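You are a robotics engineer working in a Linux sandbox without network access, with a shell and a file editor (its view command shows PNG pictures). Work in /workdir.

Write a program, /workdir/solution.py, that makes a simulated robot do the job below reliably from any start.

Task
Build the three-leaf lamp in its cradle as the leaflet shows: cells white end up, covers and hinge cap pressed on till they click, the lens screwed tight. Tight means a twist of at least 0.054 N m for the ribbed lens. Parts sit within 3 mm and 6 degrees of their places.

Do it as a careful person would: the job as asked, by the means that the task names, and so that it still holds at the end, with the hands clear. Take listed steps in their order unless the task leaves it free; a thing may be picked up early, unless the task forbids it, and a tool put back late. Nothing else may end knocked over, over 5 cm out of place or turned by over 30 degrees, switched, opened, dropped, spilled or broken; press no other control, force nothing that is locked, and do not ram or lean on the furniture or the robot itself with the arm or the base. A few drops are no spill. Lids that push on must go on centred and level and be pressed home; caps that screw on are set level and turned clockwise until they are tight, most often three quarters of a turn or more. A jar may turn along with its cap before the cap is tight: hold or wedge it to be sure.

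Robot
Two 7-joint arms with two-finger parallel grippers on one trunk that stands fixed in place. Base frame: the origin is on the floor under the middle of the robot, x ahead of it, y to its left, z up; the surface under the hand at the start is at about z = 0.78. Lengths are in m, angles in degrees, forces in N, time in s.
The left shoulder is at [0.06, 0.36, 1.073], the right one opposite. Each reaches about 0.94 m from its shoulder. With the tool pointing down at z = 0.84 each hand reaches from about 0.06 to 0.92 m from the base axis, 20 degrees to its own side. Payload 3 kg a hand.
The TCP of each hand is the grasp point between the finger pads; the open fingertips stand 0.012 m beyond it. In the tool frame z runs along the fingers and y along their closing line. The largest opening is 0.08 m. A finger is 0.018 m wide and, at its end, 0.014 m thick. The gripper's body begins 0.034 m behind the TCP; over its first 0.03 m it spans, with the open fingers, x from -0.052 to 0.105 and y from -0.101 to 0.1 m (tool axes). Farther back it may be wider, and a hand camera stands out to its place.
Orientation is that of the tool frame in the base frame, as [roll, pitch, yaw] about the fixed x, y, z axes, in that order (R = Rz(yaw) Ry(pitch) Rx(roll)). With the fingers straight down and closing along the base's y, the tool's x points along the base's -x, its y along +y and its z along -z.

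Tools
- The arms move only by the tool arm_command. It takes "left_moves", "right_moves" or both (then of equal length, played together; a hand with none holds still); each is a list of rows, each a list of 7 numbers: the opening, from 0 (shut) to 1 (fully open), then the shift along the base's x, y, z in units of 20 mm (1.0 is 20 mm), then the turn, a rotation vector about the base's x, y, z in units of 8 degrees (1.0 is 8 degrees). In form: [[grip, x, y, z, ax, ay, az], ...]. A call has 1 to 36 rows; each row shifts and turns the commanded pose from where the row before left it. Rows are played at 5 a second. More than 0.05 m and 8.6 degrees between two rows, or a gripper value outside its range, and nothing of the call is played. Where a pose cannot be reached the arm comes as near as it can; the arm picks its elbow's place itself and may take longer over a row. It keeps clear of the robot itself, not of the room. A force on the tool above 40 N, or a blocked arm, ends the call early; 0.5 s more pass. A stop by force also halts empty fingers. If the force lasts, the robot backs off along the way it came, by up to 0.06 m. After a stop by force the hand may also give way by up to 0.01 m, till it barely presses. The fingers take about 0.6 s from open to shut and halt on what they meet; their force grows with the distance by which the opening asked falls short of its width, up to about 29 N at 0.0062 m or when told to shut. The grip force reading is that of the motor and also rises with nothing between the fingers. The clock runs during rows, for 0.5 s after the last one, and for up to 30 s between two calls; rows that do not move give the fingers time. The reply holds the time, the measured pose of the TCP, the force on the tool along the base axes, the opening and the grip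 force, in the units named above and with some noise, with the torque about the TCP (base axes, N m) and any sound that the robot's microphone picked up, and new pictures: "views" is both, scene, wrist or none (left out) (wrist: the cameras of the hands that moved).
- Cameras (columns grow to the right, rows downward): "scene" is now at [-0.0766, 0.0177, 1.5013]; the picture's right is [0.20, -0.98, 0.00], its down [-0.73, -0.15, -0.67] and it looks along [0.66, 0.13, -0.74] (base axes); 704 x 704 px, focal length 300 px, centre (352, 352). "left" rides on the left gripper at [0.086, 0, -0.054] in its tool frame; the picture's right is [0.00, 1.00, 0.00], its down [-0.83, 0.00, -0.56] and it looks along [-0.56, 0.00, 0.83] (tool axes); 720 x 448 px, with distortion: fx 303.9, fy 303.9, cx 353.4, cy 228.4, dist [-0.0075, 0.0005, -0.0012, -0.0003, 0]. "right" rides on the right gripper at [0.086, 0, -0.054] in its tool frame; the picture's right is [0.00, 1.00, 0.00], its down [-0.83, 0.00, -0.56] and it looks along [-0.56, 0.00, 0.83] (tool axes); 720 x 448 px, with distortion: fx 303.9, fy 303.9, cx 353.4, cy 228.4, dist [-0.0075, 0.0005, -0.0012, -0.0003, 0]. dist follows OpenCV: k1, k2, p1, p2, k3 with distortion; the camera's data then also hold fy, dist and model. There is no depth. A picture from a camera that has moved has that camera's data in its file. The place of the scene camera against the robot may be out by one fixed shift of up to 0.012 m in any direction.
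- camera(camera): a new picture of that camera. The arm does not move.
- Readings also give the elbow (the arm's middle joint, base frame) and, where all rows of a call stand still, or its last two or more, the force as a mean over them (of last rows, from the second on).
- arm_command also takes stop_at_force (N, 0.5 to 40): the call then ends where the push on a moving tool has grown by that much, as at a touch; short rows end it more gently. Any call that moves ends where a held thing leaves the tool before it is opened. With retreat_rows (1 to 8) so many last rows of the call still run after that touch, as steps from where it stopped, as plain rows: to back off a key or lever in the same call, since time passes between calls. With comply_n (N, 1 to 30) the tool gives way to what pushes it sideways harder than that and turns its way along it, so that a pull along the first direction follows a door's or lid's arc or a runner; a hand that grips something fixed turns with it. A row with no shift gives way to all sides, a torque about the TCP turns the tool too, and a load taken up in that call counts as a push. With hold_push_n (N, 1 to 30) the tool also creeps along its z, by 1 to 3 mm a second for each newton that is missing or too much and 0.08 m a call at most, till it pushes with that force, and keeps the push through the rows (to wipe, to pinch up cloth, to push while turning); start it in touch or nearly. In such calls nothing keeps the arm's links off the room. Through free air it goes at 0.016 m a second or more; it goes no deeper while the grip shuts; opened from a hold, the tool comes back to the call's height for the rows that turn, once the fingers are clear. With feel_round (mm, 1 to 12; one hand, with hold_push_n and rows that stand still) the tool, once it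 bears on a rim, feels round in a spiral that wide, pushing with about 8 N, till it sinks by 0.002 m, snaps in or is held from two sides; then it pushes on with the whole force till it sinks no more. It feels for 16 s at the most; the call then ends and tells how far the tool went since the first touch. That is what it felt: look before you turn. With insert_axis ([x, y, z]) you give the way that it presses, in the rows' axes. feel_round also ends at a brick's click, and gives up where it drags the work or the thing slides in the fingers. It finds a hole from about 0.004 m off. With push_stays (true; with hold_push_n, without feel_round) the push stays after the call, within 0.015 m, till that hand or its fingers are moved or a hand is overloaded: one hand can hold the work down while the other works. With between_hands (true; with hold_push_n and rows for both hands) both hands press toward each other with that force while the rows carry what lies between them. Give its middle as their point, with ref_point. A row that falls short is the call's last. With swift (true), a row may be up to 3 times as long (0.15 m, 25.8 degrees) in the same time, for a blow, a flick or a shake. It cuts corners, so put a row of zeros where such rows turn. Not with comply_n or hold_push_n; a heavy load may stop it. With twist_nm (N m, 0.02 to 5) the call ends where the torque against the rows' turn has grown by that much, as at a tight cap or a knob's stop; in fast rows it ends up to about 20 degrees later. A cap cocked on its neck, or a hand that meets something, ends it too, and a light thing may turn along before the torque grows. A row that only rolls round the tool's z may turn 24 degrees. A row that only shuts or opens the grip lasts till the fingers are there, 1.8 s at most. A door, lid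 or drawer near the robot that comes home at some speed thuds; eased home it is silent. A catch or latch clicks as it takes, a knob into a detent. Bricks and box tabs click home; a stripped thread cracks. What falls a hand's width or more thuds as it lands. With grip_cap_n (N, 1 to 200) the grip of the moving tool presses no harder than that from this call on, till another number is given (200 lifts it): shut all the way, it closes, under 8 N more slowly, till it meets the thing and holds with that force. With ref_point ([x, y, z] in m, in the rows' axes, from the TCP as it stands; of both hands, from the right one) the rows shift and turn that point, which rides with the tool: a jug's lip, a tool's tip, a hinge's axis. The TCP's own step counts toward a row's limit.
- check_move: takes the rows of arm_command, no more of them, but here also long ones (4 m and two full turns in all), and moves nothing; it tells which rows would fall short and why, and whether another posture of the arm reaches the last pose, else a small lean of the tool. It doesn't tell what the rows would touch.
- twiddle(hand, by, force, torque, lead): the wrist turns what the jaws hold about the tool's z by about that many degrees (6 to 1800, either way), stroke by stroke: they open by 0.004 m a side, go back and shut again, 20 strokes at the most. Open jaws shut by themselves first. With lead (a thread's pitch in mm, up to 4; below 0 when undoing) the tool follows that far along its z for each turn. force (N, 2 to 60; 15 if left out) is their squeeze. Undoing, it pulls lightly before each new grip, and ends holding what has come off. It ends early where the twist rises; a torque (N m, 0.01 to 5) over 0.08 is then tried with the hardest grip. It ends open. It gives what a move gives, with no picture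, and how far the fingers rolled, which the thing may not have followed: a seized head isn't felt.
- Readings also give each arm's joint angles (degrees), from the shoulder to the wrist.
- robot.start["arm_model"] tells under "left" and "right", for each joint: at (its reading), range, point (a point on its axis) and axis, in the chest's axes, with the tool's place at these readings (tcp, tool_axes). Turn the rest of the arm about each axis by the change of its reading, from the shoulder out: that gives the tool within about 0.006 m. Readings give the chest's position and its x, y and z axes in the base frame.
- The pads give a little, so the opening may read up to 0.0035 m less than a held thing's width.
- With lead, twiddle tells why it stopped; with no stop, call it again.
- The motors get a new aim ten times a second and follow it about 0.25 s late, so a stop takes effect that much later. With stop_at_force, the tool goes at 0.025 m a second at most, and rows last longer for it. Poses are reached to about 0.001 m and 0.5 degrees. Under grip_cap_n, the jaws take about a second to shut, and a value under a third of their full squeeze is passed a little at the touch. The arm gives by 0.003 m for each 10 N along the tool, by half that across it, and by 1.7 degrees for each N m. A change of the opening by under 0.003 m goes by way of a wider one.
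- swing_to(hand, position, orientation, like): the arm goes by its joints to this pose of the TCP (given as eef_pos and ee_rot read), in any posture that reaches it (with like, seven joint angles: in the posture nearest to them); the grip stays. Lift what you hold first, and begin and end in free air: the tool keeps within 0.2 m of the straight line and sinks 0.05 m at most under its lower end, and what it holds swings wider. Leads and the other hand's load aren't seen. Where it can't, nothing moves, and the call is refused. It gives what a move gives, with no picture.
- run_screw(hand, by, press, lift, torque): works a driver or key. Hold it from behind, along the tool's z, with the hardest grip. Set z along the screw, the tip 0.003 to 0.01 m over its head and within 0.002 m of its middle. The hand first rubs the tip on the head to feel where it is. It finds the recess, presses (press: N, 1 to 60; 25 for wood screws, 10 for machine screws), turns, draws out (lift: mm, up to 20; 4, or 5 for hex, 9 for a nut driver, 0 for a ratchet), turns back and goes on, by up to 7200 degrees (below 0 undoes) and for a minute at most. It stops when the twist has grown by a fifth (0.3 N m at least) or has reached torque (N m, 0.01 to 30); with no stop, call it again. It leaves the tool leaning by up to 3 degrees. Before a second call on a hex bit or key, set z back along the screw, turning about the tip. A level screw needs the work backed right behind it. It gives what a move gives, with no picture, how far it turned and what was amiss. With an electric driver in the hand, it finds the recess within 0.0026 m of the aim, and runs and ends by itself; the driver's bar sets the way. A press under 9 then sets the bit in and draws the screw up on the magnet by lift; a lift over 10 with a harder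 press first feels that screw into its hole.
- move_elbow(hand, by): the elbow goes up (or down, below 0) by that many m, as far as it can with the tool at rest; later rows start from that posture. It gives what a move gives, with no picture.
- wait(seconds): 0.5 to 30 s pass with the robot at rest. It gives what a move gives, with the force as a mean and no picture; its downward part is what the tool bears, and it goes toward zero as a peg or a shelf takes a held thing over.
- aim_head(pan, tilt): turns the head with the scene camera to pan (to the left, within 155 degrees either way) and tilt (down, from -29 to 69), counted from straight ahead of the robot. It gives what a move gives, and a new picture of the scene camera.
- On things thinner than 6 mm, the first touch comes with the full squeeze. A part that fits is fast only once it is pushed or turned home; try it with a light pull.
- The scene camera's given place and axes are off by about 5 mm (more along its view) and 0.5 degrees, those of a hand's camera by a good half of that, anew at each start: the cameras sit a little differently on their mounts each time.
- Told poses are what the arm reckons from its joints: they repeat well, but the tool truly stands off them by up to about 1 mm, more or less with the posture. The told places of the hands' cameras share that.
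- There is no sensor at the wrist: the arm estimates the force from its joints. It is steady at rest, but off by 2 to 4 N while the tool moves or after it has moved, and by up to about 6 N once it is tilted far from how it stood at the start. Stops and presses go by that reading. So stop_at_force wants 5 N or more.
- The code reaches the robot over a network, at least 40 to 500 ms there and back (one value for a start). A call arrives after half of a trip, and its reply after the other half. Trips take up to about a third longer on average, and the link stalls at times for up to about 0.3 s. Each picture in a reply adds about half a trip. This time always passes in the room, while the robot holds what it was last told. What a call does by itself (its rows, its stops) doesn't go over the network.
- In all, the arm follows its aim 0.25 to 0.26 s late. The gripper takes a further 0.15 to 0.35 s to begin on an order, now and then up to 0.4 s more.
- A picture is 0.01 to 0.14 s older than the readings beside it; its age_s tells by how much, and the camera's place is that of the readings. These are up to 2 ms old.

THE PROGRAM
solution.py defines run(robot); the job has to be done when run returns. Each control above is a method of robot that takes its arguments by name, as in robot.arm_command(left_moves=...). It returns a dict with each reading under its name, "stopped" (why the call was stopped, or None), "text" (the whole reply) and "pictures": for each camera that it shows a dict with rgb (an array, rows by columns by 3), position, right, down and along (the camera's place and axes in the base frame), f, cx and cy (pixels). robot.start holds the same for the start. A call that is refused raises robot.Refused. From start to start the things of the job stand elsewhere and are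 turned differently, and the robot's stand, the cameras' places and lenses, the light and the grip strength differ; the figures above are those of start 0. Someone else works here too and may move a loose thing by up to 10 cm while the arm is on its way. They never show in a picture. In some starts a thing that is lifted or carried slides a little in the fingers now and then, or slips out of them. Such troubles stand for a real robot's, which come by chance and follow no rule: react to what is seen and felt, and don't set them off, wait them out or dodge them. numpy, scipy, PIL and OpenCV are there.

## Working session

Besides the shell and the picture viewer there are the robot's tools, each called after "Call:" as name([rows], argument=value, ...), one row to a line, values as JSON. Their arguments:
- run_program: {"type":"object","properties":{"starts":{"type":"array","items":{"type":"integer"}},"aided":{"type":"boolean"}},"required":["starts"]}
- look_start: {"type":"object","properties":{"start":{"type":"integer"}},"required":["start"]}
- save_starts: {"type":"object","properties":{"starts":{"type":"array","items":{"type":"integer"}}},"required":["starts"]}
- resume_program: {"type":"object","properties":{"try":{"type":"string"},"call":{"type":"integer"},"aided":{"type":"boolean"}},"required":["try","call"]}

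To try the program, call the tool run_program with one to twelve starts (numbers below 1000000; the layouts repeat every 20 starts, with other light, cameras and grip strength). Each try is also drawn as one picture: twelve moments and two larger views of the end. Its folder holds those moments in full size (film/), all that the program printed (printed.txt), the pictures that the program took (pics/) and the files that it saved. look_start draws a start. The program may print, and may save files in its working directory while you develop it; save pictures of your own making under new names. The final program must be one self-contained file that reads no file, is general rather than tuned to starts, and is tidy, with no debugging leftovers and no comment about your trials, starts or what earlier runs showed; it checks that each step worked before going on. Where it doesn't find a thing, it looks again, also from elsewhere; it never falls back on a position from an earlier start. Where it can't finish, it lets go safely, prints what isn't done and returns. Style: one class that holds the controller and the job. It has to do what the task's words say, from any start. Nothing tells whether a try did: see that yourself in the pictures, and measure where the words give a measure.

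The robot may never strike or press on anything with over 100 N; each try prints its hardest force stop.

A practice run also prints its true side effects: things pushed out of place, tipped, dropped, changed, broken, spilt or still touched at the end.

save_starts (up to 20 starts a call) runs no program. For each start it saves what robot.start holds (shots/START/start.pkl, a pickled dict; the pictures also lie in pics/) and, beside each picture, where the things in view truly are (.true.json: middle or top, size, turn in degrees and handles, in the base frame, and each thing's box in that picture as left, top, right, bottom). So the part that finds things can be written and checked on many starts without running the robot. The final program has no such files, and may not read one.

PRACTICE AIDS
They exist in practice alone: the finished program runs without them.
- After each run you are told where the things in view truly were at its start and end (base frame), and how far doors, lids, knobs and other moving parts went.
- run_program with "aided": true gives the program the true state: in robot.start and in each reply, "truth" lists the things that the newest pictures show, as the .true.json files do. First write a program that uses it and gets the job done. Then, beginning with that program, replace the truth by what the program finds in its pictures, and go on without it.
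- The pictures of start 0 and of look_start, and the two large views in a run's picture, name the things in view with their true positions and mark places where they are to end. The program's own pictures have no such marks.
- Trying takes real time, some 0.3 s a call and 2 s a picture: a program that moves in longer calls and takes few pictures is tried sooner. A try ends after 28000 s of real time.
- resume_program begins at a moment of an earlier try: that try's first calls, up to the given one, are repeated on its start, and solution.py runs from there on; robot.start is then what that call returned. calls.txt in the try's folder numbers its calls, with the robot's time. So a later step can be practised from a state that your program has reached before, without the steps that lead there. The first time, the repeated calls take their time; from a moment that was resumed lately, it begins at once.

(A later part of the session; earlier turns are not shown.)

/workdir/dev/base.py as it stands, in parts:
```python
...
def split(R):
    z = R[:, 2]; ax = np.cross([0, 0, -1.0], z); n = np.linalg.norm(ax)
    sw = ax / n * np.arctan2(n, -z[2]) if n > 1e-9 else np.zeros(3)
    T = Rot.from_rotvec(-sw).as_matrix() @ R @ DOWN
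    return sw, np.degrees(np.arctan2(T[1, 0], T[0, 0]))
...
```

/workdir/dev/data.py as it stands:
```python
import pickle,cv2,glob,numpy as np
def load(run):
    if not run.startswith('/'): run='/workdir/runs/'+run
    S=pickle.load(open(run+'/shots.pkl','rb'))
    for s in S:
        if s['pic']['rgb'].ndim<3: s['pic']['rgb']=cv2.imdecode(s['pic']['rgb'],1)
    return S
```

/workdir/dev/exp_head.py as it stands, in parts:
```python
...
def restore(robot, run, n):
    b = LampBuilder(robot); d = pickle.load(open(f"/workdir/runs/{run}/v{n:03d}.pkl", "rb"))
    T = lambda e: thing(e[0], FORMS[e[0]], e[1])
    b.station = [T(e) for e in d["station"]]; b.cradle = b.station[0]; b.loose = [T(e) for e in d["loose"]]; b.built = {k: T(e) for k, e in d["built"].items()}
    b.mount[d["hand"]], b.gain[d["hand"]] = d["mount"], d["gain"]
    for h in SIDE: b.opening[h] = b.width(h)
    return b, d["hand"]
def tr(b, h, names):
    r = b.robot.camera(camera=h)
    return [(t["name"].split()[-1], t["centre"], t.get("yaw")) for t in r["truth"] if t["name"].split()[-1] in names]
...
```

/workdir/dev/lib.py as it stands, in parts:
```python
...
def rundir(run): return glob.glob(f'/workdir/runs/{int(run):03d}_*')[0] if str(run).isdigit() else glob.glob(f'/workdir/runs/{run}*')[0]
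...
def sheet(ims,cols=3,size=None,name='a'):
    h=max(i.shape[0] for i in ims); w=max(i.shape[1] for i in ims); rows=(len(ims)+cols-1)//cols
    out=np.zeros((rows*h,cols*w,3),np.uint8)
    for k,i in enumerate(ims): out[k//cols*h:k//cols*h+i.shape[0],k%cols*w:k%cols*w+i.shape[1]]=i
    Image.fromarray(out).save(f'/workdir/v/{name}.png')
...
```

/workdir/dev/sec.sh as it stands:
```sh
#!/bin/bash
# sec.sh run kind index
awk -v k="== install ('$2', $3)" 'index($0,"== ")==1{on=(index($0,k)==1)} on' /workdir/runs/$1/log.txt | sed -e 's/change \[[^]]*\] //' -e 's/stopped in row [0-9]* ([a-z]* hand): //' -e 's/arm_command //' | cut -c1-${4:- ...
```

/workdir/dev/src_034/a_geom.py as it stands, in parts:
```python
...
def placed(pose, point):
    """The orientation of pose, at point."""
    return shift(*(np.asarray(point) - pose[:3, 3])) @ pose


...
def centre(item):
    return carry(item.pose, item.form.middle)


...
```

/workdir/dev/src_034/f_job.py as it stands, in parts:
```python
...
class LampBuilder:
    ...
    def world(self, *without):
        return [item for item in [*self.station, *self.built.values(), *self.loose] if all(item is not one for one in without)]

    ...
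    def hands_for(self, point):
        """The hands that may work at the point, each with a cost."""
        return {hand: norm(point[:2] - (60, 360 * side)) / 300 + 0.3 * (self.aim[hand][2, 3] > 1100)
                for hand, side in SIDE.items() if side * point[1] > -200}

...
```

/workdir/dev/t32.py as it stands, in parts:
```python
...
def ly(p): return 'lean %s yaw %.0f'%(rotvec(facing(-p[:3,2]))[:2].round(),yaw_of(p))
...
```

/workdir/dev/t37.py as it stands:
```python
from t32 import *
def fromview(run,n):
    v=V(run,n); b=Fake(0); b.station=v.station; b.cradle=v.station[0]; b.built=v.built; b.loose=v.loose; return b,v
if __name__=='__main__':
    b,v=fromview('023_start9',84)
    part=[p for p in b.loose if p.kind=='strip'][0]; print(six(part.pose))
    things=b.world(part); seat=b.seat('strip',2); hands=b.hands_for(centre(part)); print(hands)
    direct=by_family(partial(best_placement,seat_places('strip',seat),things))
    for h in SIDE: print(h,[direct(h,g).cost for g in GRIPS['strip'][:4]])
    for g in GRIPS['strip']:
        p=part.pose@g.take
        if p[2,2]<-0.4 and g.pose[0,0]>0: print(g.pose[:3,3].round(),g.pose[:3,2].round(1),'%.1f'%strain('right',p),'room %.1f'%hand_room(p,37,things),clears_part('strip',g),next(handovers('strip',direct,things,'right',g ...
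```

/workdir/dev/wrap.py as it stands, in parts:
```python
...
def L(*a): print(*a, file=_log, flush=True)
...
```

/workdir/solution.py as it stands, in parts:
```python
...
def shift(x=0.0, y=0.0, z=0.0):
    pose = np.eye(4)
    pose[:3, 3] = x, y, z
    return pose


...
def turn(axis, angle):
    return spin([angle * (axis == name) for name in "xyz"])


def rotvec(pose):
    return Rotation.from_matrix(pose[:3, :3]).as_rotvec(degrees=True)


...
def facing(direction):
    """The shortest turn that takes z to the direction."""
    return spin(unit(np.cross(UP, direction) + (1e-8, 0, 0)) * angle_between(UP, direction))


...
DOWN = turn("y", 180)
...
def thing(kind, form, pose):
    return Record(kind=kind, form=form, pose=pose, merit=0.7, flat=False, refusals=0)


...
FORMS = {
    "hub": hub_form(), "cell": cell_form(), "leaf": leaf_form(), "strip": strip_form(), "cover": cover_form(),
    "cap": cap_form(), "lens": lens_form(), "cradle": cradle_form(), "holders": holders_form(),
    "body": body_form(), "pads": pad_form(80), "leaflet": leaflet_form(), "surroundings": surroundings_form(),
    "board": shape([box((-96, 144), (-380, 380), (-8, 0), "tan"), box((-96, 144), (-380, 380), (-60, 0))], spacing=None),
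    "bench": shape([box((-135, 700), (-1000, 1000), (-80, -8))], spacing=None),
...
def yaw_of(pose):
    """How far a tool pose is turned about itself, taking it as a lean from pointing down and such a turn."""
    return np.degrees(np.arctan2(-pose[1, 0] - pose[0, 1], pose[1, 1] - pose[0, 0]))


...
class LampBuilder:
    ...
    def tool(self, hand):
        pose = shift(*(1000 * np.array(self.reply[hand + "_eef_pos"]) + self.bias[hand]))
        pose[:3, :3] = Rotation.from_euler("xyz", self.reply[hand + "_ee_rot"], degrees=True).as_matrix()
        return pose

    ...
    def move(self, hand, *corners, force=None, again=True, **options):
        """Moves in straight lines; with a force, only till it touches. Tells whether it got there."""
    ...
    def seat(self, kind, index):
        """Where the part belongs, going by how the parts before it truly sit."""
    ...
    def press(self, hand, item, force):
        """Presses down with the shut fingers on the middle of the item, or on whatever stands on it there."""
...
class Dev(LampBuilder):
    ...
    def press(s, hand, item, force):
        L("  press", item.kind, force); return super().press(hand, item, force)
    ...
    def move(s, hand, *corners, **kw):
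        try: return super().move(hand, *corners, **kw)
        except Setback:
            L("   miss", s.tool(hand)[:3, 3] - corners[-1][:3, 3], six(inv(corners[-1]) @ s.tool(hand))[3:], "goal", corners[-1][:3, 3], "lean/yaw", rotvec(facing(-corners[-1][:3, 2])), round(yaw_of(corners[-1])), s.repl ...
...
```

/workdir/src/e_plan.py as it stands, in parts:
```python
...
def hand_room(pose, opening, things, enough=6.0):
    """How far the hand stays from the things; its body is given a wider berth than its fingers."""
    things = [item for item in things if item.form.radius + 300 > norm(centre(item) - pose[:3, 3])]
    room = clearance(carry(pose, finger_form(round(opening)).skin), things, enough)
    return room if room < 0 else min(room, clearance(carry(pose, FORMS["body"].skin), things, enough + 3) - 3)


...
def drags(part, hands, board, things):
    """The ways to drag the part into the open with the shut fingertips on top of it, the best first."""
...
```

```bash
cd /workdir/dev; cat > t65.py <<'E'
from lib import *
for run,ns in (('035_start61',(137,144,147,148,150,154,157,158,159)),('035_start64',(-3,-2,-1))):
    N=len(glob.glob(rundir(run)+'/v*.pkl'))
    for n in ns:
        n=n if n>0 else N+1+n
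        d=pickle.load(open(f'{rundir(run)}/v{n:03d}.pkl','rb'))
        print(run,n,[(t['name'].split()[-1][:4],[round(c*1000,1) for c in t['centre']],t.get('tilt')) for t in d['truth'] if t['name'].split()[-1] in('hub','cap','leaf','lens') and t['centre'][2]>0.82])
E
python t65.py; ls ../runs/035_start61/film
```

```text
035_start61 137 [('hub', [648.0, 5.0, 833.0], 0), ('leaf', [612.0, -69.0, 863.0], 0), ('leaf', [730.0, 0.0, 863.0], 0), ('leaf', [612.0, 68.0, 863.0], 0)]
035_start61 144 [('hub', [648.0, 5.0, 833.0], 0), ('leaf', [612.0, -69.0, 863.0], 0), ('leaf', [730.0, 0.0, 863.0], 0), ('leaf', [612.0, 68.0, 863.0], 0), ('cap', [651.0, -2.0, 924.0], 1)]
035_start61 147 [('hub', [648.0, 5.0, 833.0], 0), ('leaf', [612.0, -69.0, 863.0], 0), ('leaf', [730.0, 0.0, 863.0], 0), ('leaf', [612.0, 68.0, 863.0], 0), ('cap', [651.0, -2.0, 887.0], 1)]
035_start61 148 [('hub', [648.0, 5.0, 833.0], 0), ('leaf', [612.0, -69.0, 863.0], 0), ('leaf', [730.0, 0.0, 863.0], 0), ('leaf', [612.0, 68.0, 863.0], 0), ('cap', [651.0, 0.0, 882.0], 0)]
035_start61 150 [('hub', [648.0, 5.0, 833.0], 0), ('leaf', [612.0, -69.0, 863.0], 0), ('leaf', [730.0, 0.0, 863.0], 0), ('leaf', [612.0, 68.0, 863.0], 0), ('cap', [651.0, 0.0, 882.0], 0)]
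035_start61 154 [('hub', [648.0, 5.0, 833.0], 0), ('leaf', [612.0, -69.0, 863.0], 0), ('leaf', [730.0, 0.0, 863.0], 0), ('leaf', [612.0, 68.0, 863.0], 0), ('cap', [651.0, 0.0, 882.0], 0), ('lens', [651.0, -4.0, 938.0], 1)]
035_start61 157 [('hub', [648.0, 6.0, 834.0], 1), ('leaf', [612.0, -69.0, 863.0], 0), ('leaf', [730.0, 0.0, 863.0], 0), ('leaf', [612.0, 69.0, 863.0], 0), ('cap', [651.0, 0.0, 883.0], 1), ('lens', [651.0, -1.0, 907.0], 1)]
035_start61 158 [('hub', [647.0, 6.0, 833.0], 0), ('leaf', [612.0, -69.0, 863.0], 0), ('leaf', [730.0, 0.0, 863.0], 0), ('leaf', [612.0, 69.0, 863.0], 0), ('cap', [651.0, 1.0, 882.0], 0), ('lens', [651.0, 1.0, 907.0], 0)]
035_start61 159 [('hub', [647.0, 6.0, 833.0], 0), ('leaf', [612.0, -69.0, 863.0], 0), ('leaf', [730.0, 0.0, 863.0], 0), ('leaf', [612.0, 69.0, 863.0], 0), ('cap', [651.0, 1.0, 882.0], 0), ('lens', [651.0, 1.0, 907.0], 0)]
035_start64 154 [('hub', [597.0, -44.0, 834.0], 1), ('leaf', [561.0, 18.0, 863.0], 0), ('leaf', [681.0, -50.0, 863.0], 0), ('leaf', [562.0, -119.0, 863.0], 0), ('cap', [601.0, -50.0, 881.0], 1), ('lens', [601.0, -50.0, 906.0], 1)]
035_start64 155 [('hub', [597.0, -44.0, 834.0], 0), ('leaf', [561.0, 18.0, 863.0], 0), ('leaf', [681.0, -49.0, 863.0], 0), ('leaf', [562.0, -119.0, 863.0], 0), ('cap', [601.0, -50.0, 881.0], 0), ('lens', [601.0, -50.0, 906.0], 0)]
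035_start64 156 [('hub', [597.0, -44.0, 834.0], 0), ('leaf', [561.0, 18.0, 863.0], 0), ('leaf', [681.0, -49.0, 863.0], 0), ('leaf', [562.0, -119.0, 863.0], 0), ('cap', [601.0, -50.0, 881.0], 0), ('lens', [601.0, -50.0, 906.0], 0)]
00_0s.png
01_24s.png
02_86s.png
03_117s.png
04_169s.png
05_220s.png
06_309s.png
07_387s.png
08_539s.png
09_669s.png
10_871s.png
11_966s.png
```

```bash
cd /workdir/dev; cat > t66.py <<'E'
import glob,pickle,re
from collections import Counter
C=Counter()
for d in sorted(glob.glob('/workdir/runs/0[23][0-9]_*')):
    try: L=open(d+'/log.txt').read()
    except: continue
    if "== install ('lens'" not in L or "('cap', 0)" not in L: continue
    sec=L[L.rindex("== install ('cap'"):L.index("== install ('lens'")]
    m=re.findall(r'inspect v(\d+)',sec); n2=re.findall(r'held v(\d+)',L[L.index("== install ('lens'"):])
    if not m or not n2: continue
    def z(n):
        t=pickle.load(open(f'{d}/v{int(n):03d}.pkl','rb'))['truth']; return [round(x['centre'][2]*1000) for k in('cap','hub') for x in t if x['name'].endswith(k)]
    ev=re.findall(r'press cap \d+|heard: snap',sec)
    stop=re.findall(r'press cap \d+\n.*?\[ *[-\d.]+ +[-\d.]+ +([\d.]+)',sec)
    key=(tuple(z(m[0])),tuple(z(n2[0])),tuple(ev)); C[key]+=1
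    if ev!=['press cap 30','heard: snap']: print(d[14:],key,stop)
for k,v in C.items(): print(v,k)
E
python t66.py
```

```text
020_start2 ((881, 834), (881, 834), ('heard: snap',)) []
020_start7 ((881, 833), (881, 833), ('heard: snap',)) []
023_start0 ((881, 833), (881, 833), ('heard: snap',)) []
023_start1 ((881, 833), (881, 833), ('heard: snap',)) []
023_start19 ((881, 833), (881, 833), ('heard: snap',)) []
023_start4 ((881, 833), (881, 833), ('heard: snap',)) []
024_start15 ((881, 834), (881, 834), ('heard: snap',)) []
024_start17 ((881, 833), (881, 833), ('heard: snap',)) []
024_start3 ((881, 833), (881, 833), ('heard: snap',)) []
024_start6 ((881, 834), (881, 834), ('heard: snap',)) []
024_start8 ((881, 833), (881, 833), ('heard: snap',)) []
024_start9 ((881, 834), (881, 834), ('heard: snap',)) []
027_start10 ((881, 833), (881, 833), ('heard: snap',)) []
027_start11 ((881, 834), (881, 834), ('heard: snap',)) []
027_start16 ((881, 833), (881, 833), ('heard: snap',)) []
027_start2 ((881, 833), (881, 833), ('heard: snap',)) []
027_start5 ((881, 833), (881, 833), ('heard: snap',)) []
027_start7 ((881, 834), (881, 834), ('heard: snap',)) []
035_start61 ((882, 833), (882, 833), ('press cap 10', 'heard: snap')) ['907.8']
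6 ((881, 834), (881, 834), ('heard: snap',))
12 ((881, 833), (881, 833), ('heard: snap',))
2 ((882, 834), (881, 834), ('press cap 30', 'heard: snap'))
1 ((883, 834), (881, 833), ('press cap 30', 'heard: snap'))
19 ((882, 833), (881, 833), ('press cap 30', 'heard: snap'))
3 ((882, 833), (881, 834), ('press cap 30', 'heard: snap'))
1 ((882, 834), (881, 833), ('press cap 30', 'heard: snap'))
1 ((882, 833), (882, 833), ('press cap 10', 'heard: snap'))
```

```bash
cd /workdir; grep -n "heard: [^N]\|^== \|press" runs/035_start61/log.txt | sed -n '11,40p' | cut -c1-170; grep -rn -i "snap\|pop" dev/*.md dev/notes* 2>/dev/null | head; grep -h -B3 -A3 "heard: .*pop" runs/0*/log.txt | cut -c1-170 | head -40
```

```text
143:== install ('strip', 2) call 328 t 597.2 cpu 98 v 104 snaps 0
155:== install ('cover', 0) call 354 t 637.3 cpu 102 v 113 snaps 0
163:   #373 arm_command right [736.8  -0.4 883. ] F [0.6, 0.0, 0.7] w 0.0391 stop: stopped in row 2 (right hand): F heard: snap
166:== install ('cover', 1) call 378 t 671.9 cpu 106 v 121 snaps 1
174:   #397 arm_command right [608.8  74.5 883.5] F [0.1, 0.4, -0.2] w 0.0391 stop: stopped in row 2 (right hand): F heard: snap
177:== install ('cover', 2) call 402 t 708.0 cpu 109 v 129 snaps 2
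185:   #421 arm_command right [608.7 -75.4 882.8] F [1.6, -0.4, 0.3] w 0.0394 stop: stopped in row 2 (right hand): F heard: snap
188:== install ('cap', 0) call 426 t 744.9 cpu 111 v 137 snaps 3
204:  press cap 10
206:   #470 arm_command right [651.1  -0.3 933.1] F [1.4, -0.4, 0.2] w 0.0 stop: None heard: snap
208:== install ('lens', 0) call 474 t 846.3 cpu 126 v 150 snaps 4
219:== screw_lens () call 498 t 880.2 cpu 129 v 158 snaps 4
224:== park left call 504 t 960.9 cpu 129 v 159 snaps 4
225:== park right call 504 t 960.9 cpu 129 v 159 snaps 4
   held v104 change [ 0.  -0.   0.  -0.  -0.1  0.1] to place (-0.0 -0.3 8.8 | yaw 0.2 tilt 0.2) e-t [1.2 0.7 0.2] y-120.0 t0 bias [ 0.6  0.4 -0.4] hub [ 0.  -0.3 -0.2]
   #332 arm_command right [608.8 -74.7 882.3] F [1.0, 0.7, 4.5] w 0.0389 stop: stopped in row 2 (right hand): F heard: None
   held v105 change [-0. -0. -0. -0.  0.  0.] to place (0.1 -0.4 0.7 | yaw -0.1 tilt 0.2) e-t [1.4 0.8 0.1] y-120.0 t0 bias [ 0.4  0.4 -0.4] hub [ 0.  -0.3 -0.2]
   #334 arm_command right [608.4 -74.6 881.6] F [1.2, 0.5, 1.5] w 0.0472 stop: None heard: pop
  inspect v106 0.96 (-0.2 -0.4 -0.2 | yaw 0.3 tilt 0.3) misfit 0.7 0.0 e-t [1.2 0.3 0.2] y-120.0 t0 bias [ 0.7  0.2 -0.4] hub [ 0.3 -0.1 -0.1]
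   #339 arm_command right [609.4 -74.1 891. ] F [0.7, -0.2, 3.3] w 0.0 stop: stopped in row 2 (right hand): F heard: snap
  inspect v108 0.97 (-0.3 -0.3 0.3 | yaw 0.2 tilt 0.7) misfit 0.6 0.7 e-t [1.  0.3 0.7] y-120.0 t0 bias [ 0.6  0.1 -0.1] hub [ 0.3 -0.1 -0.1]
--
   held v123 change [ 0.1 -0.  -0.1  0.1  0.2  0.8] to place (0.5 0.1 19.6 | yaw -0.9 tilt 0.3) e-t [-1.2 -0.1  0.5] y-48.0 t1 bias [-0.6  0.5 -0.4] hub [ 0.4 -0.1  0.2]
   held v124 change [0.  0.  0.  0.1 0.  0.9] to place (0.5 0.1 17.5 | yaw -0.9 tilt 0.3) e-t [-1.2 -0.   0.4] y-47.0 t1 bias [-0.5  0.4 -0.5] hub [ 0.4 -0.1  0.2]
   #368 arm_command left [451.7 147.2 889.3] F [0.3, 2.5, -1.6] w 0.0528 stop: stopped in row 2 (left hand): F heard: snap
   #369 arm_command left [451.7 147.3 890.5] F [1.1, 1.5, 0.3] w 0.061 stop: None heard: pop, pop
  inspect v125 0.68 (-0.1 -0.2 -0.0 | yaw -0.2 tilt 0.4) misfit 0.4 0.3 e-t [-0.7 -0.4  0.9] y-46.0 t0 bias [-0.4  0.4 -0.4] hub [ 0.4 -0.1  0.2]
== install ('lens', 0) call 372 t 526.6 cpu 91 v 125
  located v127 lens 0.86 flat (542.3 57.5 787.0 | yaw 2.6 tilt 0.1) e-t [-0.7 -0.5 -1. ] y-90.0 t0
--
   held v121 change [ 0.  -0.  -0.   0.2  0.1 -0.5] to place (-0.2 -0.1 19.4 | yaw 0.4 tilt 0.3) e-t [-0.4  0.3 -0. ] y-56.0 t1 bias [0.1 0.3 0.3] hub [0.3 0.3 0.2]
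   held v122 change [ 0.  0. -0.  0.  0.  0.] to place (-0.2 -0.1 16.9 | yaw 0.4 tilt 0.3) e-t [-0.5  0.4  0.4] y-56.0 t1 bias [-0.   0.3  0. ] hub [0.3 0.3 0.2]
   #363 arm_command left [652.6  -2.1 889.3] F [-3.9, 2.8, 19.0] w 0.0532 stop: None heard: snap
   #364 arm_command left [652.6  -1.9 889.4] F [2.0, 1.5, -0.2] w 0.0604 stop: None heard: pop
  inspect v123 0.68 (-0.4 -0.4 -0.1 | yaw 0.0 tilt 0.2) misfit 0.6 0.1 e-t [-0.3 -0.3  0.4] y-56.0 t1 bias [0.3 0.2 0.3] hub [0.3 0.3 0.2]
== install ('lens', 0) call 367 t 517.1 cpu 84 v 123
  located v125 lens 0.78 flat (743.1 -91.7 786.8 | yaw 1.3 tilt 0.0) e-t [ 0.1  0.3 -1.2] y-90.0 t0
--
   held v122 change [ 0.   0.  -0.  -0.1  0.  -0.1] to place (0.9 -1.0 14.7 | yaw -0.4 tilt 0.2) e-t [0.2 0.4 1.2] y59.0 t0 bias [-0.1  0.   0.6] hub [-0.6  1.   0.8]
   held v123 change [-0.  -0.   0.   0.1 -0.   0.1] to place (0.9 0.1 9.3 | yaw -0.5 tilt 0.2) e-t [0.3 0.9 0.8] y59.0 t0 bias [-0.1 -0.2  0.5] hub [-0.6  1.   0.8]
   held v124 change [ 0. -0. -0.  0. -0.  0.] to place (1.3 -0.4 6.2 | yaw -0.5 tilt 0.2) e-t [0.9 1.  0.6] y59.0 t0 bias [ 0.2 -0.   0.3] hub [-0.6  1.   0.8]
   #356 arm_command right [459.8 -23.  882.4] F [-1.1, 0.8, 3.4] w 0.039 stop: stopped in row 2 (right hand): F heard: pop
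   held v125 change [ 0.  -0.   0.  -0.2  0.1  0.1] to place (1.6 -0.1 0.9 | yaw -0.4 tilt 0.2) e-t [0.8 0.4 0.4] y59.0 t0 bias [-0.   0.   0.3] hub [-0.6  1.   0.8]
  inspect v126 0.94 (-0.2 -0.4 -0.0 | yaw 1.1 tilt 0.2) misfit 1.3 0.2 e-t [-0.   0.6  0.5] y60.0 t0 bias [0.1 0.1 0.4] hub [-0.6  1.   0.8]
  press [460.  -23.4 879. ] 30
```

```bash
cd /workdir; dev/sec.sh 035_start73 cover 2 175 | head -36; echo; dev/sec.sh 035_start61 leaf 2 175 | head -9; echo;  dev/sec.sh 035_start67 cover 0 175 | head -9; cat dev/exp_head.py
```

```text
== install ('cover', 2) call 410 t 585.5 cpu 99 v 132 snaps 2
  located v134 cover 1.01 flat (697.8 -317.2 779.7 | yaw 83.3 tilt 0.1) e-t [0.8 0.8 0.2] y83.0 t0
  no plan
  drag
   #417 right [ 697.6 -318.8  804.9] F [0.3, -0.7, 1.6] w 0.0 stop: F heard: None
   #418 right [ 677.7 -352.9  804.9] F [1.6, 3.6, 5.3] w 0.0 stop: None heard: None
  located v136 cover 0.86  (692.2 -326.8 781.6 | yaw 83.8 tilt 2.3) e-t [-0.5  0.2  1.1] y84.0 t0
  no plan
  drag
   #426 right [ 691.8 -327.6  804.6] F [-0.4, -1.4, 1.9] w 0.0 stop: F heard: None
   #427 right [ 672.9 -361.3  804.6] F [1.1, 4.1, 6.2] w 0.0 stop: None heard: None
  located v138 cover 0.88  (688.4 -336.4 781.3 | yaw 83.8 tilt 1.2) e-t [-0.4  0.7  0.8] y84.0 t0
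  no plan
  drag
   #436 right [ 688.6 -337.6  805. ] F [0.0, -1.5, 1.0] w 0.0 stop: F heard: None
   #437 right [ 674.4 -361.3  805.1] F [-0.9, -1.2, 0.1] w 0.0 stop: F heard: None
  located v140 cover 0.86  (685.8 -342.6 781.0 | yaw 84.2 tilt 1.1) e-t [-0.1  0.4  1.5] y84.0 t0
  no plan
  drag
   #445 right [ 685.2 -343.8  805. ] F [0.8, -0.6, 0.5] w 0.0 stop: F heard: None
   #446 right [ 668.4 -372.7  805.2] F [1.3, 1.4, 0.3] w 0.0 stop: the force on the tool passed its limit at 40 N (the reading heard: None
  SETBACK no good grip on the cover is to be had call 447 v 140
== install ('cover', 2) call 449 t 671.0 cpu 128 v 140 snaps 2
  located v142 cover 0.88  (681.0 -351.5 781.9 | yaw 84.7 tilt 1.3) e-t [-0.9  0.4  1.4] y84.0 t0
  plan direct right cost 12.44 grip [-21.    0.   20.5] [ 0.  0. -1.] cam -1.0 twist [ 12.   4. -40.] w 40 open 80 drop 0 cpu 5
   #458 right [ 676.8 -373.5  801.7] F [-0.5, -0.7, 0.6] w 0.08 stop: None heard: None
  grasp v143 (681.5 -351.8 781.3 | yaw 84.5 tilt 0.9) e-t [-0.4  0.3  0.8] y84.0 t0 width 0.0
  SETBACK the fingers did not shut on the cover as they should call 459 v 143
== install ('cover', 2) call 461 t 695.6 cpu 134 v 143 snaps 2
  located v145 cover 1.02 flat (693.6 -341.0 779.7 | yaw 98.9 tilt 0.1) e-t [ 0.6  1.  -0.8] y99.0 t0
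  plan direct right cost 12.23 grip [10.1 -0.  17.5] [-0.3  0.  -0.9] cam 0.9 twist [-14.   0. -38.] w 40 open 78 drop 0 cpu 5
   #470 right [ 690.2 -335.   797.2] F [-0.2, 0.0, -0.4] w 0.08 stop: None heard: None
  grasp v146 (693.9 -342.1 780.2 | yaw 99.0 tilt 0.1) e-t [ 1.  -0.1 -0.3] y99.0 t0 width 39.9
   held v147 to place (-2.0 0.7 32.1 | yaw -2.2 tilt 0.7) e-t [2.  2.  0.3] y-122.0 t1 bias [0.7 1.4 0.2] hub [-0.5  0.3  0.1]
   held v148 to place (-1.0 0.6 10.2 | yaw -0.3 tilt 0.7) e-t [1.3 2.  0.4] y-120.0 t1 bias [0.8 1.1 0.1] hub [-0.5  0.3  0.1]
   held v149 to place (-0.9 0.6 7.1 | yaw -0.3 tilt 0.7) e-t [1.3 1.9 0.3] y-120.0 t1 bias [0.7 1.2 0.1] hub [-0.5  0.3  0.1]

== install ('leaf', 2) call 239 t 438.3 cpu 67 v 75 snaps 0
  located v77 leaf 0.92  (699.0 228.1 797.6 | yaw 98.2 tilt 38.9) e-t [ 4.   0.2 -3.9] y-78.0 t41
  no plan
  drag
   #246 left [695.9 227.9 836.2] F [1.3, -1.8, -1.4] w 0.0 stop: F heard: None
   #247 left [696.1 324.1 800.6] F [-3.0, -7.9, 7.3] w 0.0 stop: None heard: None
  located v81 leaf 1.00 flat (692.9 230.1 787.9 | yaw 91.3 tilt 0.1) e-t [0.7 0.4 0.4] y-89.0 t0
  plan direct left cost 3.10 grip [14.  -0.  14.5] [-0.  0. -1.] cam 1.0 twist [0. 0. 0.] w 40 open 54 drop 0 cpu 0
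   #262 left [692.3 244.5 802.8] F [0.1, -1.8, -0.5] w 0.0539 stop: None heard: None

== install ('cover', 0) call 358 t 660.3 cpu 96 v 114 snaps 0
  located v116 cover 1.02 flat (535.4 -331.3 787.1 | yaw 163.9 tilt 0.1) e-t [ 0.4 -0.3 -0.4] y-16.0 t0
  plan direct right cost 2.75 grip [14. -0. 17.] [-0.  0. -1.] cam 1.0 twist [0. 0. 0.] w 40 open 54 drop 0 cpu 0
  grasp v117 (535.4 -331.3 787.1 | yaw 163.9 tilt 0.1) e-t [-67.6 -12.3  -0.4] y-17.0 t0 width 54.0
  SETBACK the cover is not where it was call 365 v 117
== install ('cover', 0) call 367 t 674.9 cpu 98 v 117 snaps 0
  located v121 cover 1.02 flat (603.2 -319.1 787.3 | yaw 163.4 tilt 0.1) e-t [ 0.2 -0.1 -0.2] y-17.0 t0
  plan direct right cost 2.25 grip [ 0. -0. 17.] [-0.  0. -1.] cam 1.0 twist [0. 0. 0.] w 40 open 54 drop 0 cpu 0
   #380 right [ 603.8 -319.   804.6] F [-1.1, -0.7, 0.0] w 0.054 stop: None heard: None

import pickle
np.set_printoptions(precision=2, suppress=True, linewidth=200)
def restore(robot, run, n):
    b = LampBuilder(robot); d = pickle.load(open(f"/workdir/runs/{run}/v{n:03d}.pkl", "rb"))
    T = lambda e: thing(e[0], FORMS[e[0]], e[1])
    b.station = [T(e) for e in d["station"]]; b.cradle = b.station[0]; b.loose = [T(e) for e in d["loose"]]; b.built = {k: T(e) for k, e in d["built"].items()}
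    b.mount[d["hand"]], b.gain[d["hand"]] = d["mount"], d["gain"]
    for h in SIDE: b.opening[h] = b.width(h)
    return b, d["hand"]
def tr(b, h, names):
    r = b.robot.camera(camera=h)
    return [(t["name"].split()[-1], t["centre"], t.get("yaw")) for t in r["truth"] if t["name"].split()[-1] in names]
def cradle_yaw(b, h):
    b.move(h, shift(z=60) @ b.aim[h]); v = b.look_from(h, b.cradle.pose @ shift(-30, -100, 300) @ DOWN)
    r = fit([b.cradle, b.station[1], b.station[2]], [v], list(b.built.values()), (3, 3, 0.3, 0.01, 0.01, 2))
    m = inv(b.cradle.pose) @ r.items[0].pose; print("cradle moved", m[:3, 3], rotvec(m), r.support)
```

```bash
cd /workdir/dev; cat > t67.py <<'E'
from t37 import *
for n,stop in ((138,(674.4,-361.3,805.1)),(140,(668.4,-372.7,805.2))):
    b,v=fromview('035_start73',n+1); w=V('035_start73',n)
    part=[p for p in w.loose if p.kind=='cover'][0]; b.loose=w.loose
    way=next(drags(part,b.hands_for(centre(part)),b.cradle.pose,b.world(part)))
    P=placed(way.pose,stop); print(n,way.hand,ly(way.pose),way.step.round(),'room',[(t.kind,round(hand_room(P,0,[t],30),1)) for t in b.world(part) if hand_room(P,0,[t],30)<25])
sheet([raw(V('035_start73',n)) for n in (139,140)]+[np.array(Image.open(f))[...,:3][100:548] for f in sorted(glob.glob('/workdir/runs/035_start73/film/*'))[9:11]],2)
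E
python t67.py; ls ../runs/035_start73/film
```

```text
138 right lean [0. 0.] yaw 30 [ -0. -40.   0.] room [('board', 12.4), ('bench', 13.4), ('surroundings', 7.4)]
140 right lean [0. 0.] yaw 30 [ -0. -40.   0.] room [('board', 6.4), ('bench', 13.5), ('surroundings', 13.5)]
00_0s.png
01_26s.png
02_84s.png
03_109s.png
04_137s.png
05_205s.png
06_263s.png
07_366s.png
08_455s.png
09_563s.png
10_787s.png
11_894s.png
```

View /workdir/v/a.png

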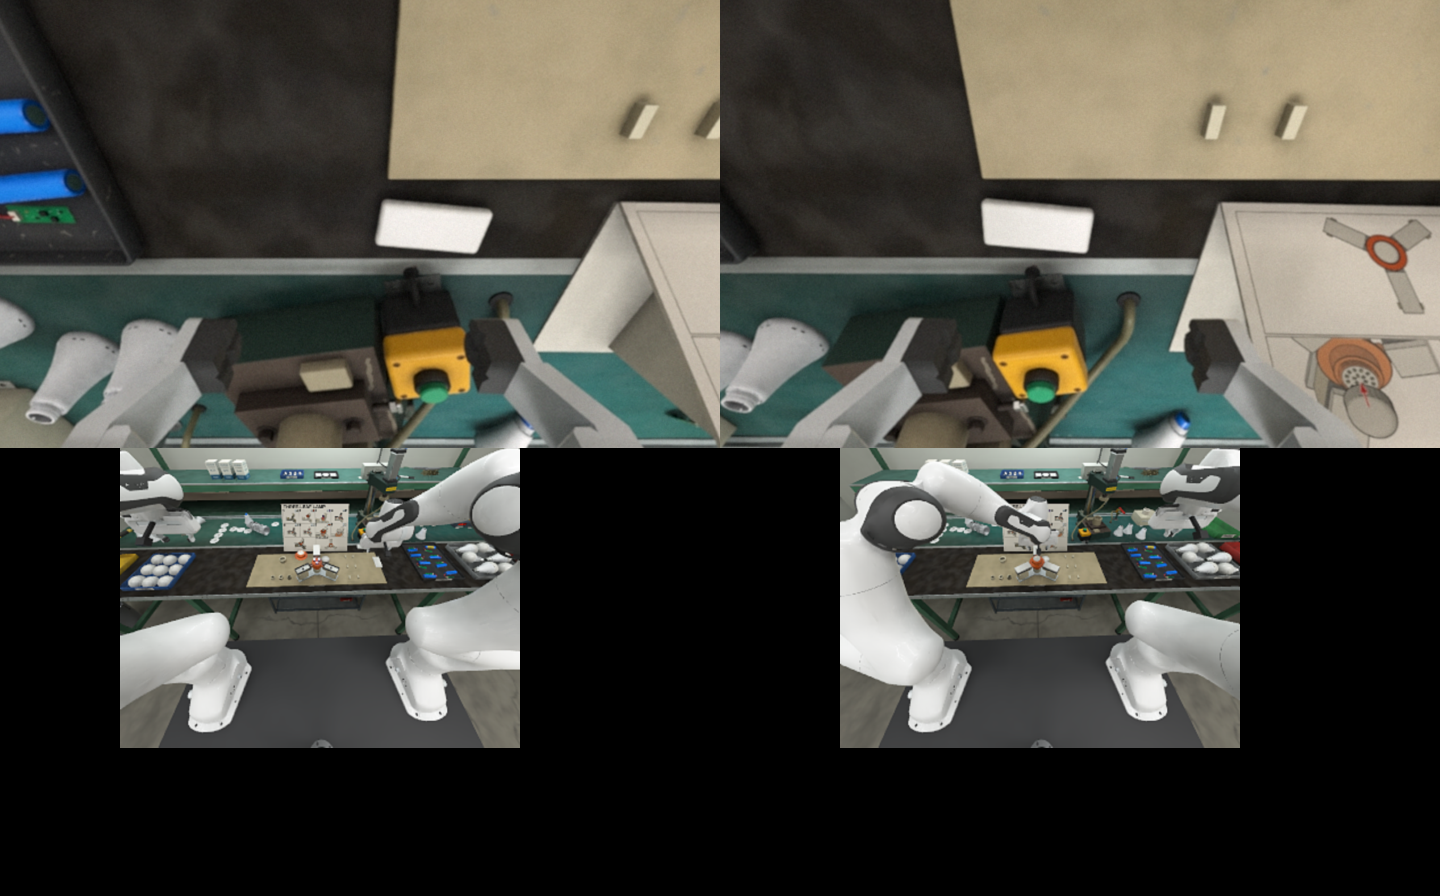

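```bash
cd /workdir; cat src/[a-f]_*.py dev/exp_head.py > solution.py; cat >> solution.py <<'E'
def run(robot):
    from PIL import Image
    s = robot.start
    if s["time_s"] < 700:
        b, h = restore(robot, "035_start73", 140); P = b.tool(h)
        print("pose", P[:3, 3], "yaw", yaw_of(P), rotvec(facing(-P[:3, 2])), s["right_joint angles"], s["right_elbow"])
        print([(t.kind, round(hand_room(P, 0, [t], 60), 1)) for t in b.world() if hand_room(P, 0, [t], 60) < 55])
        r = robot.aim_head(pan=-25, tilt=38); Image.fromarray(r["pictures"]["scene"]["rgb"]).save("s.png")
        Image.fromarray(robot.camera(camera="right")["pictures"]["right"]["rgb"]).save("r.png")
        b.reply = r; b.move("left", placed(DOWN, (480, 60, 1130))); 
        p = shift(600, -60, 930) @ turn("z", 90) @ turn("y", -35) @ DOWN
        b.move("left", p, force=9); Image.fromarray(robot.camera(camera="left")["pictures"]["left"]["rgb"]).save("l.png")
    else:
        b, h = restore(robot, "035_start61", 150); b.built["cap", 0] = thing("cap", FORMS["cap"], b.seat("cap", 0))
        print(tr(b, h, ("cap", "hub")))
        for f in (25, 30):
            b.press(h, b.built["cap", 0], f); print(f, b.snaps, tr(b, h, ("cap", "hub")))
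E
```

```text
(no output)
```

Call:
resume_program(try="035_start61", call=474, aided=true)

```text
start 61: the program ran to its end; ended at 859 s after 9 calls; force stops 0; side effects: none; picture: runs/036_start61/film.png
truly, at the start (base frame, m): orange hub middle [0.739, 0.21, 0.825], turned -70.0 degrees; purple cell middle [0.603, 0.245, 0.813], turned -90.0 degrees; grey leaf middle [0.634, 0.314, 0.794], turned -16.0 degrees; light strip middle [0.597, -0.205, 0.8], turned -90.0 degrees; purple cell middle [0.603, 0.2, 0.813], turned -90.0 degrees; grey leaf middle [0.675, 0.431, 0.786], turned -133.0 degrees; light strip middle [0.675, -0.205, 0.8], turned -90.0 degrees; purple cell middle [0.627, 0.143, 0.813], turned -19.0 degrees; grey leaf middle [0.778, 0.32, 0.794], turned -145.0 degrees; light strip middle [0.753, -0.205, 0.8], turned -90.0 degrees; opal cover middle [0.564, -0.321, 0.794], turned -20.0 degrees; opal cover middle [0.675, -0.322, 0.794], turned -90.0 degrees; opal cover middle [0.703, -0.466, 0.786], turned 123.0 degrees; orange hinge cap middle [0.743, 0.096, 0.801], turned -90.0 degrees; ribbed lens middle [0.743, -0.092, 0.801], turned -90.0 degrees; lamp cradle middle [0.672, 0.0, 0.825], turned -90.0 degrees
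truly, at the end (base frame, m): orange hub middle [0.648, 0.006, 0.833], turned 30.0 degrees; purple cell middle [0.637, 0.0, 0.857], turned -146.0 degrees; grey leaf middle [0.612, -0.069, 0.863], turned -120.0 degrees; light strip middle [0.608, 0.074, 0.862], turned -60.0 degrees; purple cell middle [0.658, 0.012, 0.857], turned -99.0 degrees; grey leaf middle [0.731, 0.0, 0.863], turned 0.0 degrees; light strip middle [0.738, 0.0, 0.862], turned 180.0 degrees; purple cell middle [0.658, -0.012, 0.857], turned 21.0 degrees; grey leaf middle [0.612, 0.069, 0.863], turned 120.0 degrees; light strip middle [0.609, -0.075, 0.862], turned -119.0 degrees; opal cover middle [0.738, 0.0, 0.872], turned 0.0 degrees; opal cover middle [0.609, 0.075, 0.872], turned -60.0 degrees; opal cover middle [0.609, -0.074, 0.872], turned 61.0 degrees; orange hinge cap middle [0.651, 0.0, 0.882], turned -97.0 degrees; ribbed lens middle [0.791, -0.13, 0.801], turned -149.0 degrees; lamp cradle middle [0.672, 0.0, 0.825], turned -90.0 degrees
truly, parts that move: driver board turns from 0 (shut) to 170 (open) degrees: -0 at the start, -0 to -0 on the way, -0 at the end; green press button slides from 0 (shut) to 5 (open) mm: -0 at the start, -0 to -0 on the way, -0 at the end
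[('hub', [0.648, 0.005, 0.833], 30.0), ('cap', [0.651, 0.0, 0.882], -97.0)]
25 0 [('hub', [0.648, 0.006, 0.833], 30.0), ('cap', [0.651, 0.0, 0.882], -97.0)]
30 0 [('hub', [0.648, 0.006, 0.833], 30.0), ('cap', [0.651, 0.0, 0.882], -97.0)]
```

Call:
resume_program(try="035_start73", call=446, aided=true)

```text
start 73: the program ran to its end; ended at 684 s after 5 calls; force stops 1, the hardest at 40 N; side effects: none; picture: runs/037_start73/film.png
truly, at the start (base frame, m): orange hub middle [0.693, 0.359, 0.817], turned 119.0 degrees; purple cell middle [0.453, 0.245, 0.813], turned -90.0 degrees; grey leaf middle [0.411, 0.288, 0.794], turned -91.0 degrees; light strip middle [0.447, -0.205, 0.8], turned -90.0 degrees; purple cell middle [0.453, 0.2, 0.813], turned -90.0 degrees; grey leaf middle [0.502, 0.312, 0.794], turned 23.0 degrees; light strip middle [0.525, -0.205, 0.8], turned -90.0 degrees; purple cell middle [0.453, 0.155, 0.813], turned -90.0 degrees; grey leaf middle [0.603, 0.315, 0.794], turned 90.0 degrees; light strip middle [0.603, -0.205, 0.8], turned -90.0 degrees; opal cover middle [0.432, -0.304, 0.794], turned 2.0 degrees; opal cover middle [0.55, -0.368, 0.794], turned -1.0 degrees; opal cover middle [0.683, -0.362, 0.791], turned 160.0 degrees; orange hinge cap middle [0.593, 0.096, 0.801], turned -90.0 degrees; ribbed lens middle [0.593, -0.092, 0.801], turned -90.0 degrees; press ram middle [0.876, -0.446, 1.079], slid to 0.0 (shut 0.0, open 0.105)
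truly, at the end (base frame, m): orange hub middle [0.508, 0.0, 0.833], turned -90.0 degrees; purple cell middle [0.508, 0.013, 0.857], turned -122.0 degrees; grey leaf middle [0.58, 0.001, 0.863], turned 0.0 degrees; light strip middle [0.459, -0.074, 0.862], turned -119.0 degrees; purple cell middle [0.508, -0.012, 0.857], turned -76.0 degrees; grey leaf middle [0.461, 0.068, 0.863], turned 120.0 degrees; purple cell middle [0.486, 0.0, 0.857], turned -144.0 degrees; grey leaf middle [0.462, -0.069, 0.863], turned -120.0 degrees; opal cover middle [0.586, 0.001, 0.872], turned 0.0 degrees; opal cover middle [0.458, 0.074, 0.872], turned 120.0 degrees; opal cover middle [0.682, -0.352, 0.786], turned 84.0 degrees; orange hinge cap middle [0.627, 0.1, 0.801], turned -61.0 degrees; ribbed lens middle [0.578, -0.053, 0.801], turned -81.0 degrees; lamp cradle middle [0.522, 0.0, 0.825], turned -90.0 degrees; beige kit board middle [0.525, 0.0, 0.796], turned -90.0 degrees; lamp leaflet middle [0.766, 0.004, 0.913], turned -91.0 degrees
truly, parts that move: press ram slides from 0 (shut) to 105 (open) mm: 0 at the start, 0 to 0 on the way, 0 at the end; battery lead turns from 0 (shut) to 110 (open) degrees: -0 at the start, -0 to -0 on the way, -0 at the end; green press button slides from 0 (shut) to 5 (open) mm: -0 at the start, -0 to -0 on the way, -0 at the end
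pose [ 668.6 -372.7  805. ] yaw 14.800000000000004 [0. 0. 0.] [-11.1, 34.1, 9.8, 113.5, -10.1, 33.1, -9.3] [0.3032, -0.3931, 1.289]
[('board', 9.2), ('holders', 38.8), ('bench', 13.3), ('rails', 42.0), ('surroundings', 30.3), ('cover', -1.8)]
```

```bash
cd /workdir/dev; python -c "
from lib import *
d='/workdir/runs/037_start73/'
s=np.array(Image.open(d+'s.png')); s=cv2.resize(s[230:480,230:560],None,fx=2.2,fy=2.2,interpolation=cv2.INTER_CUBIC)
sheet([s]+[np.array(Image.open(d+f)) for f in ('r.png','l.png')],2)"
```

```text
(no output)
```

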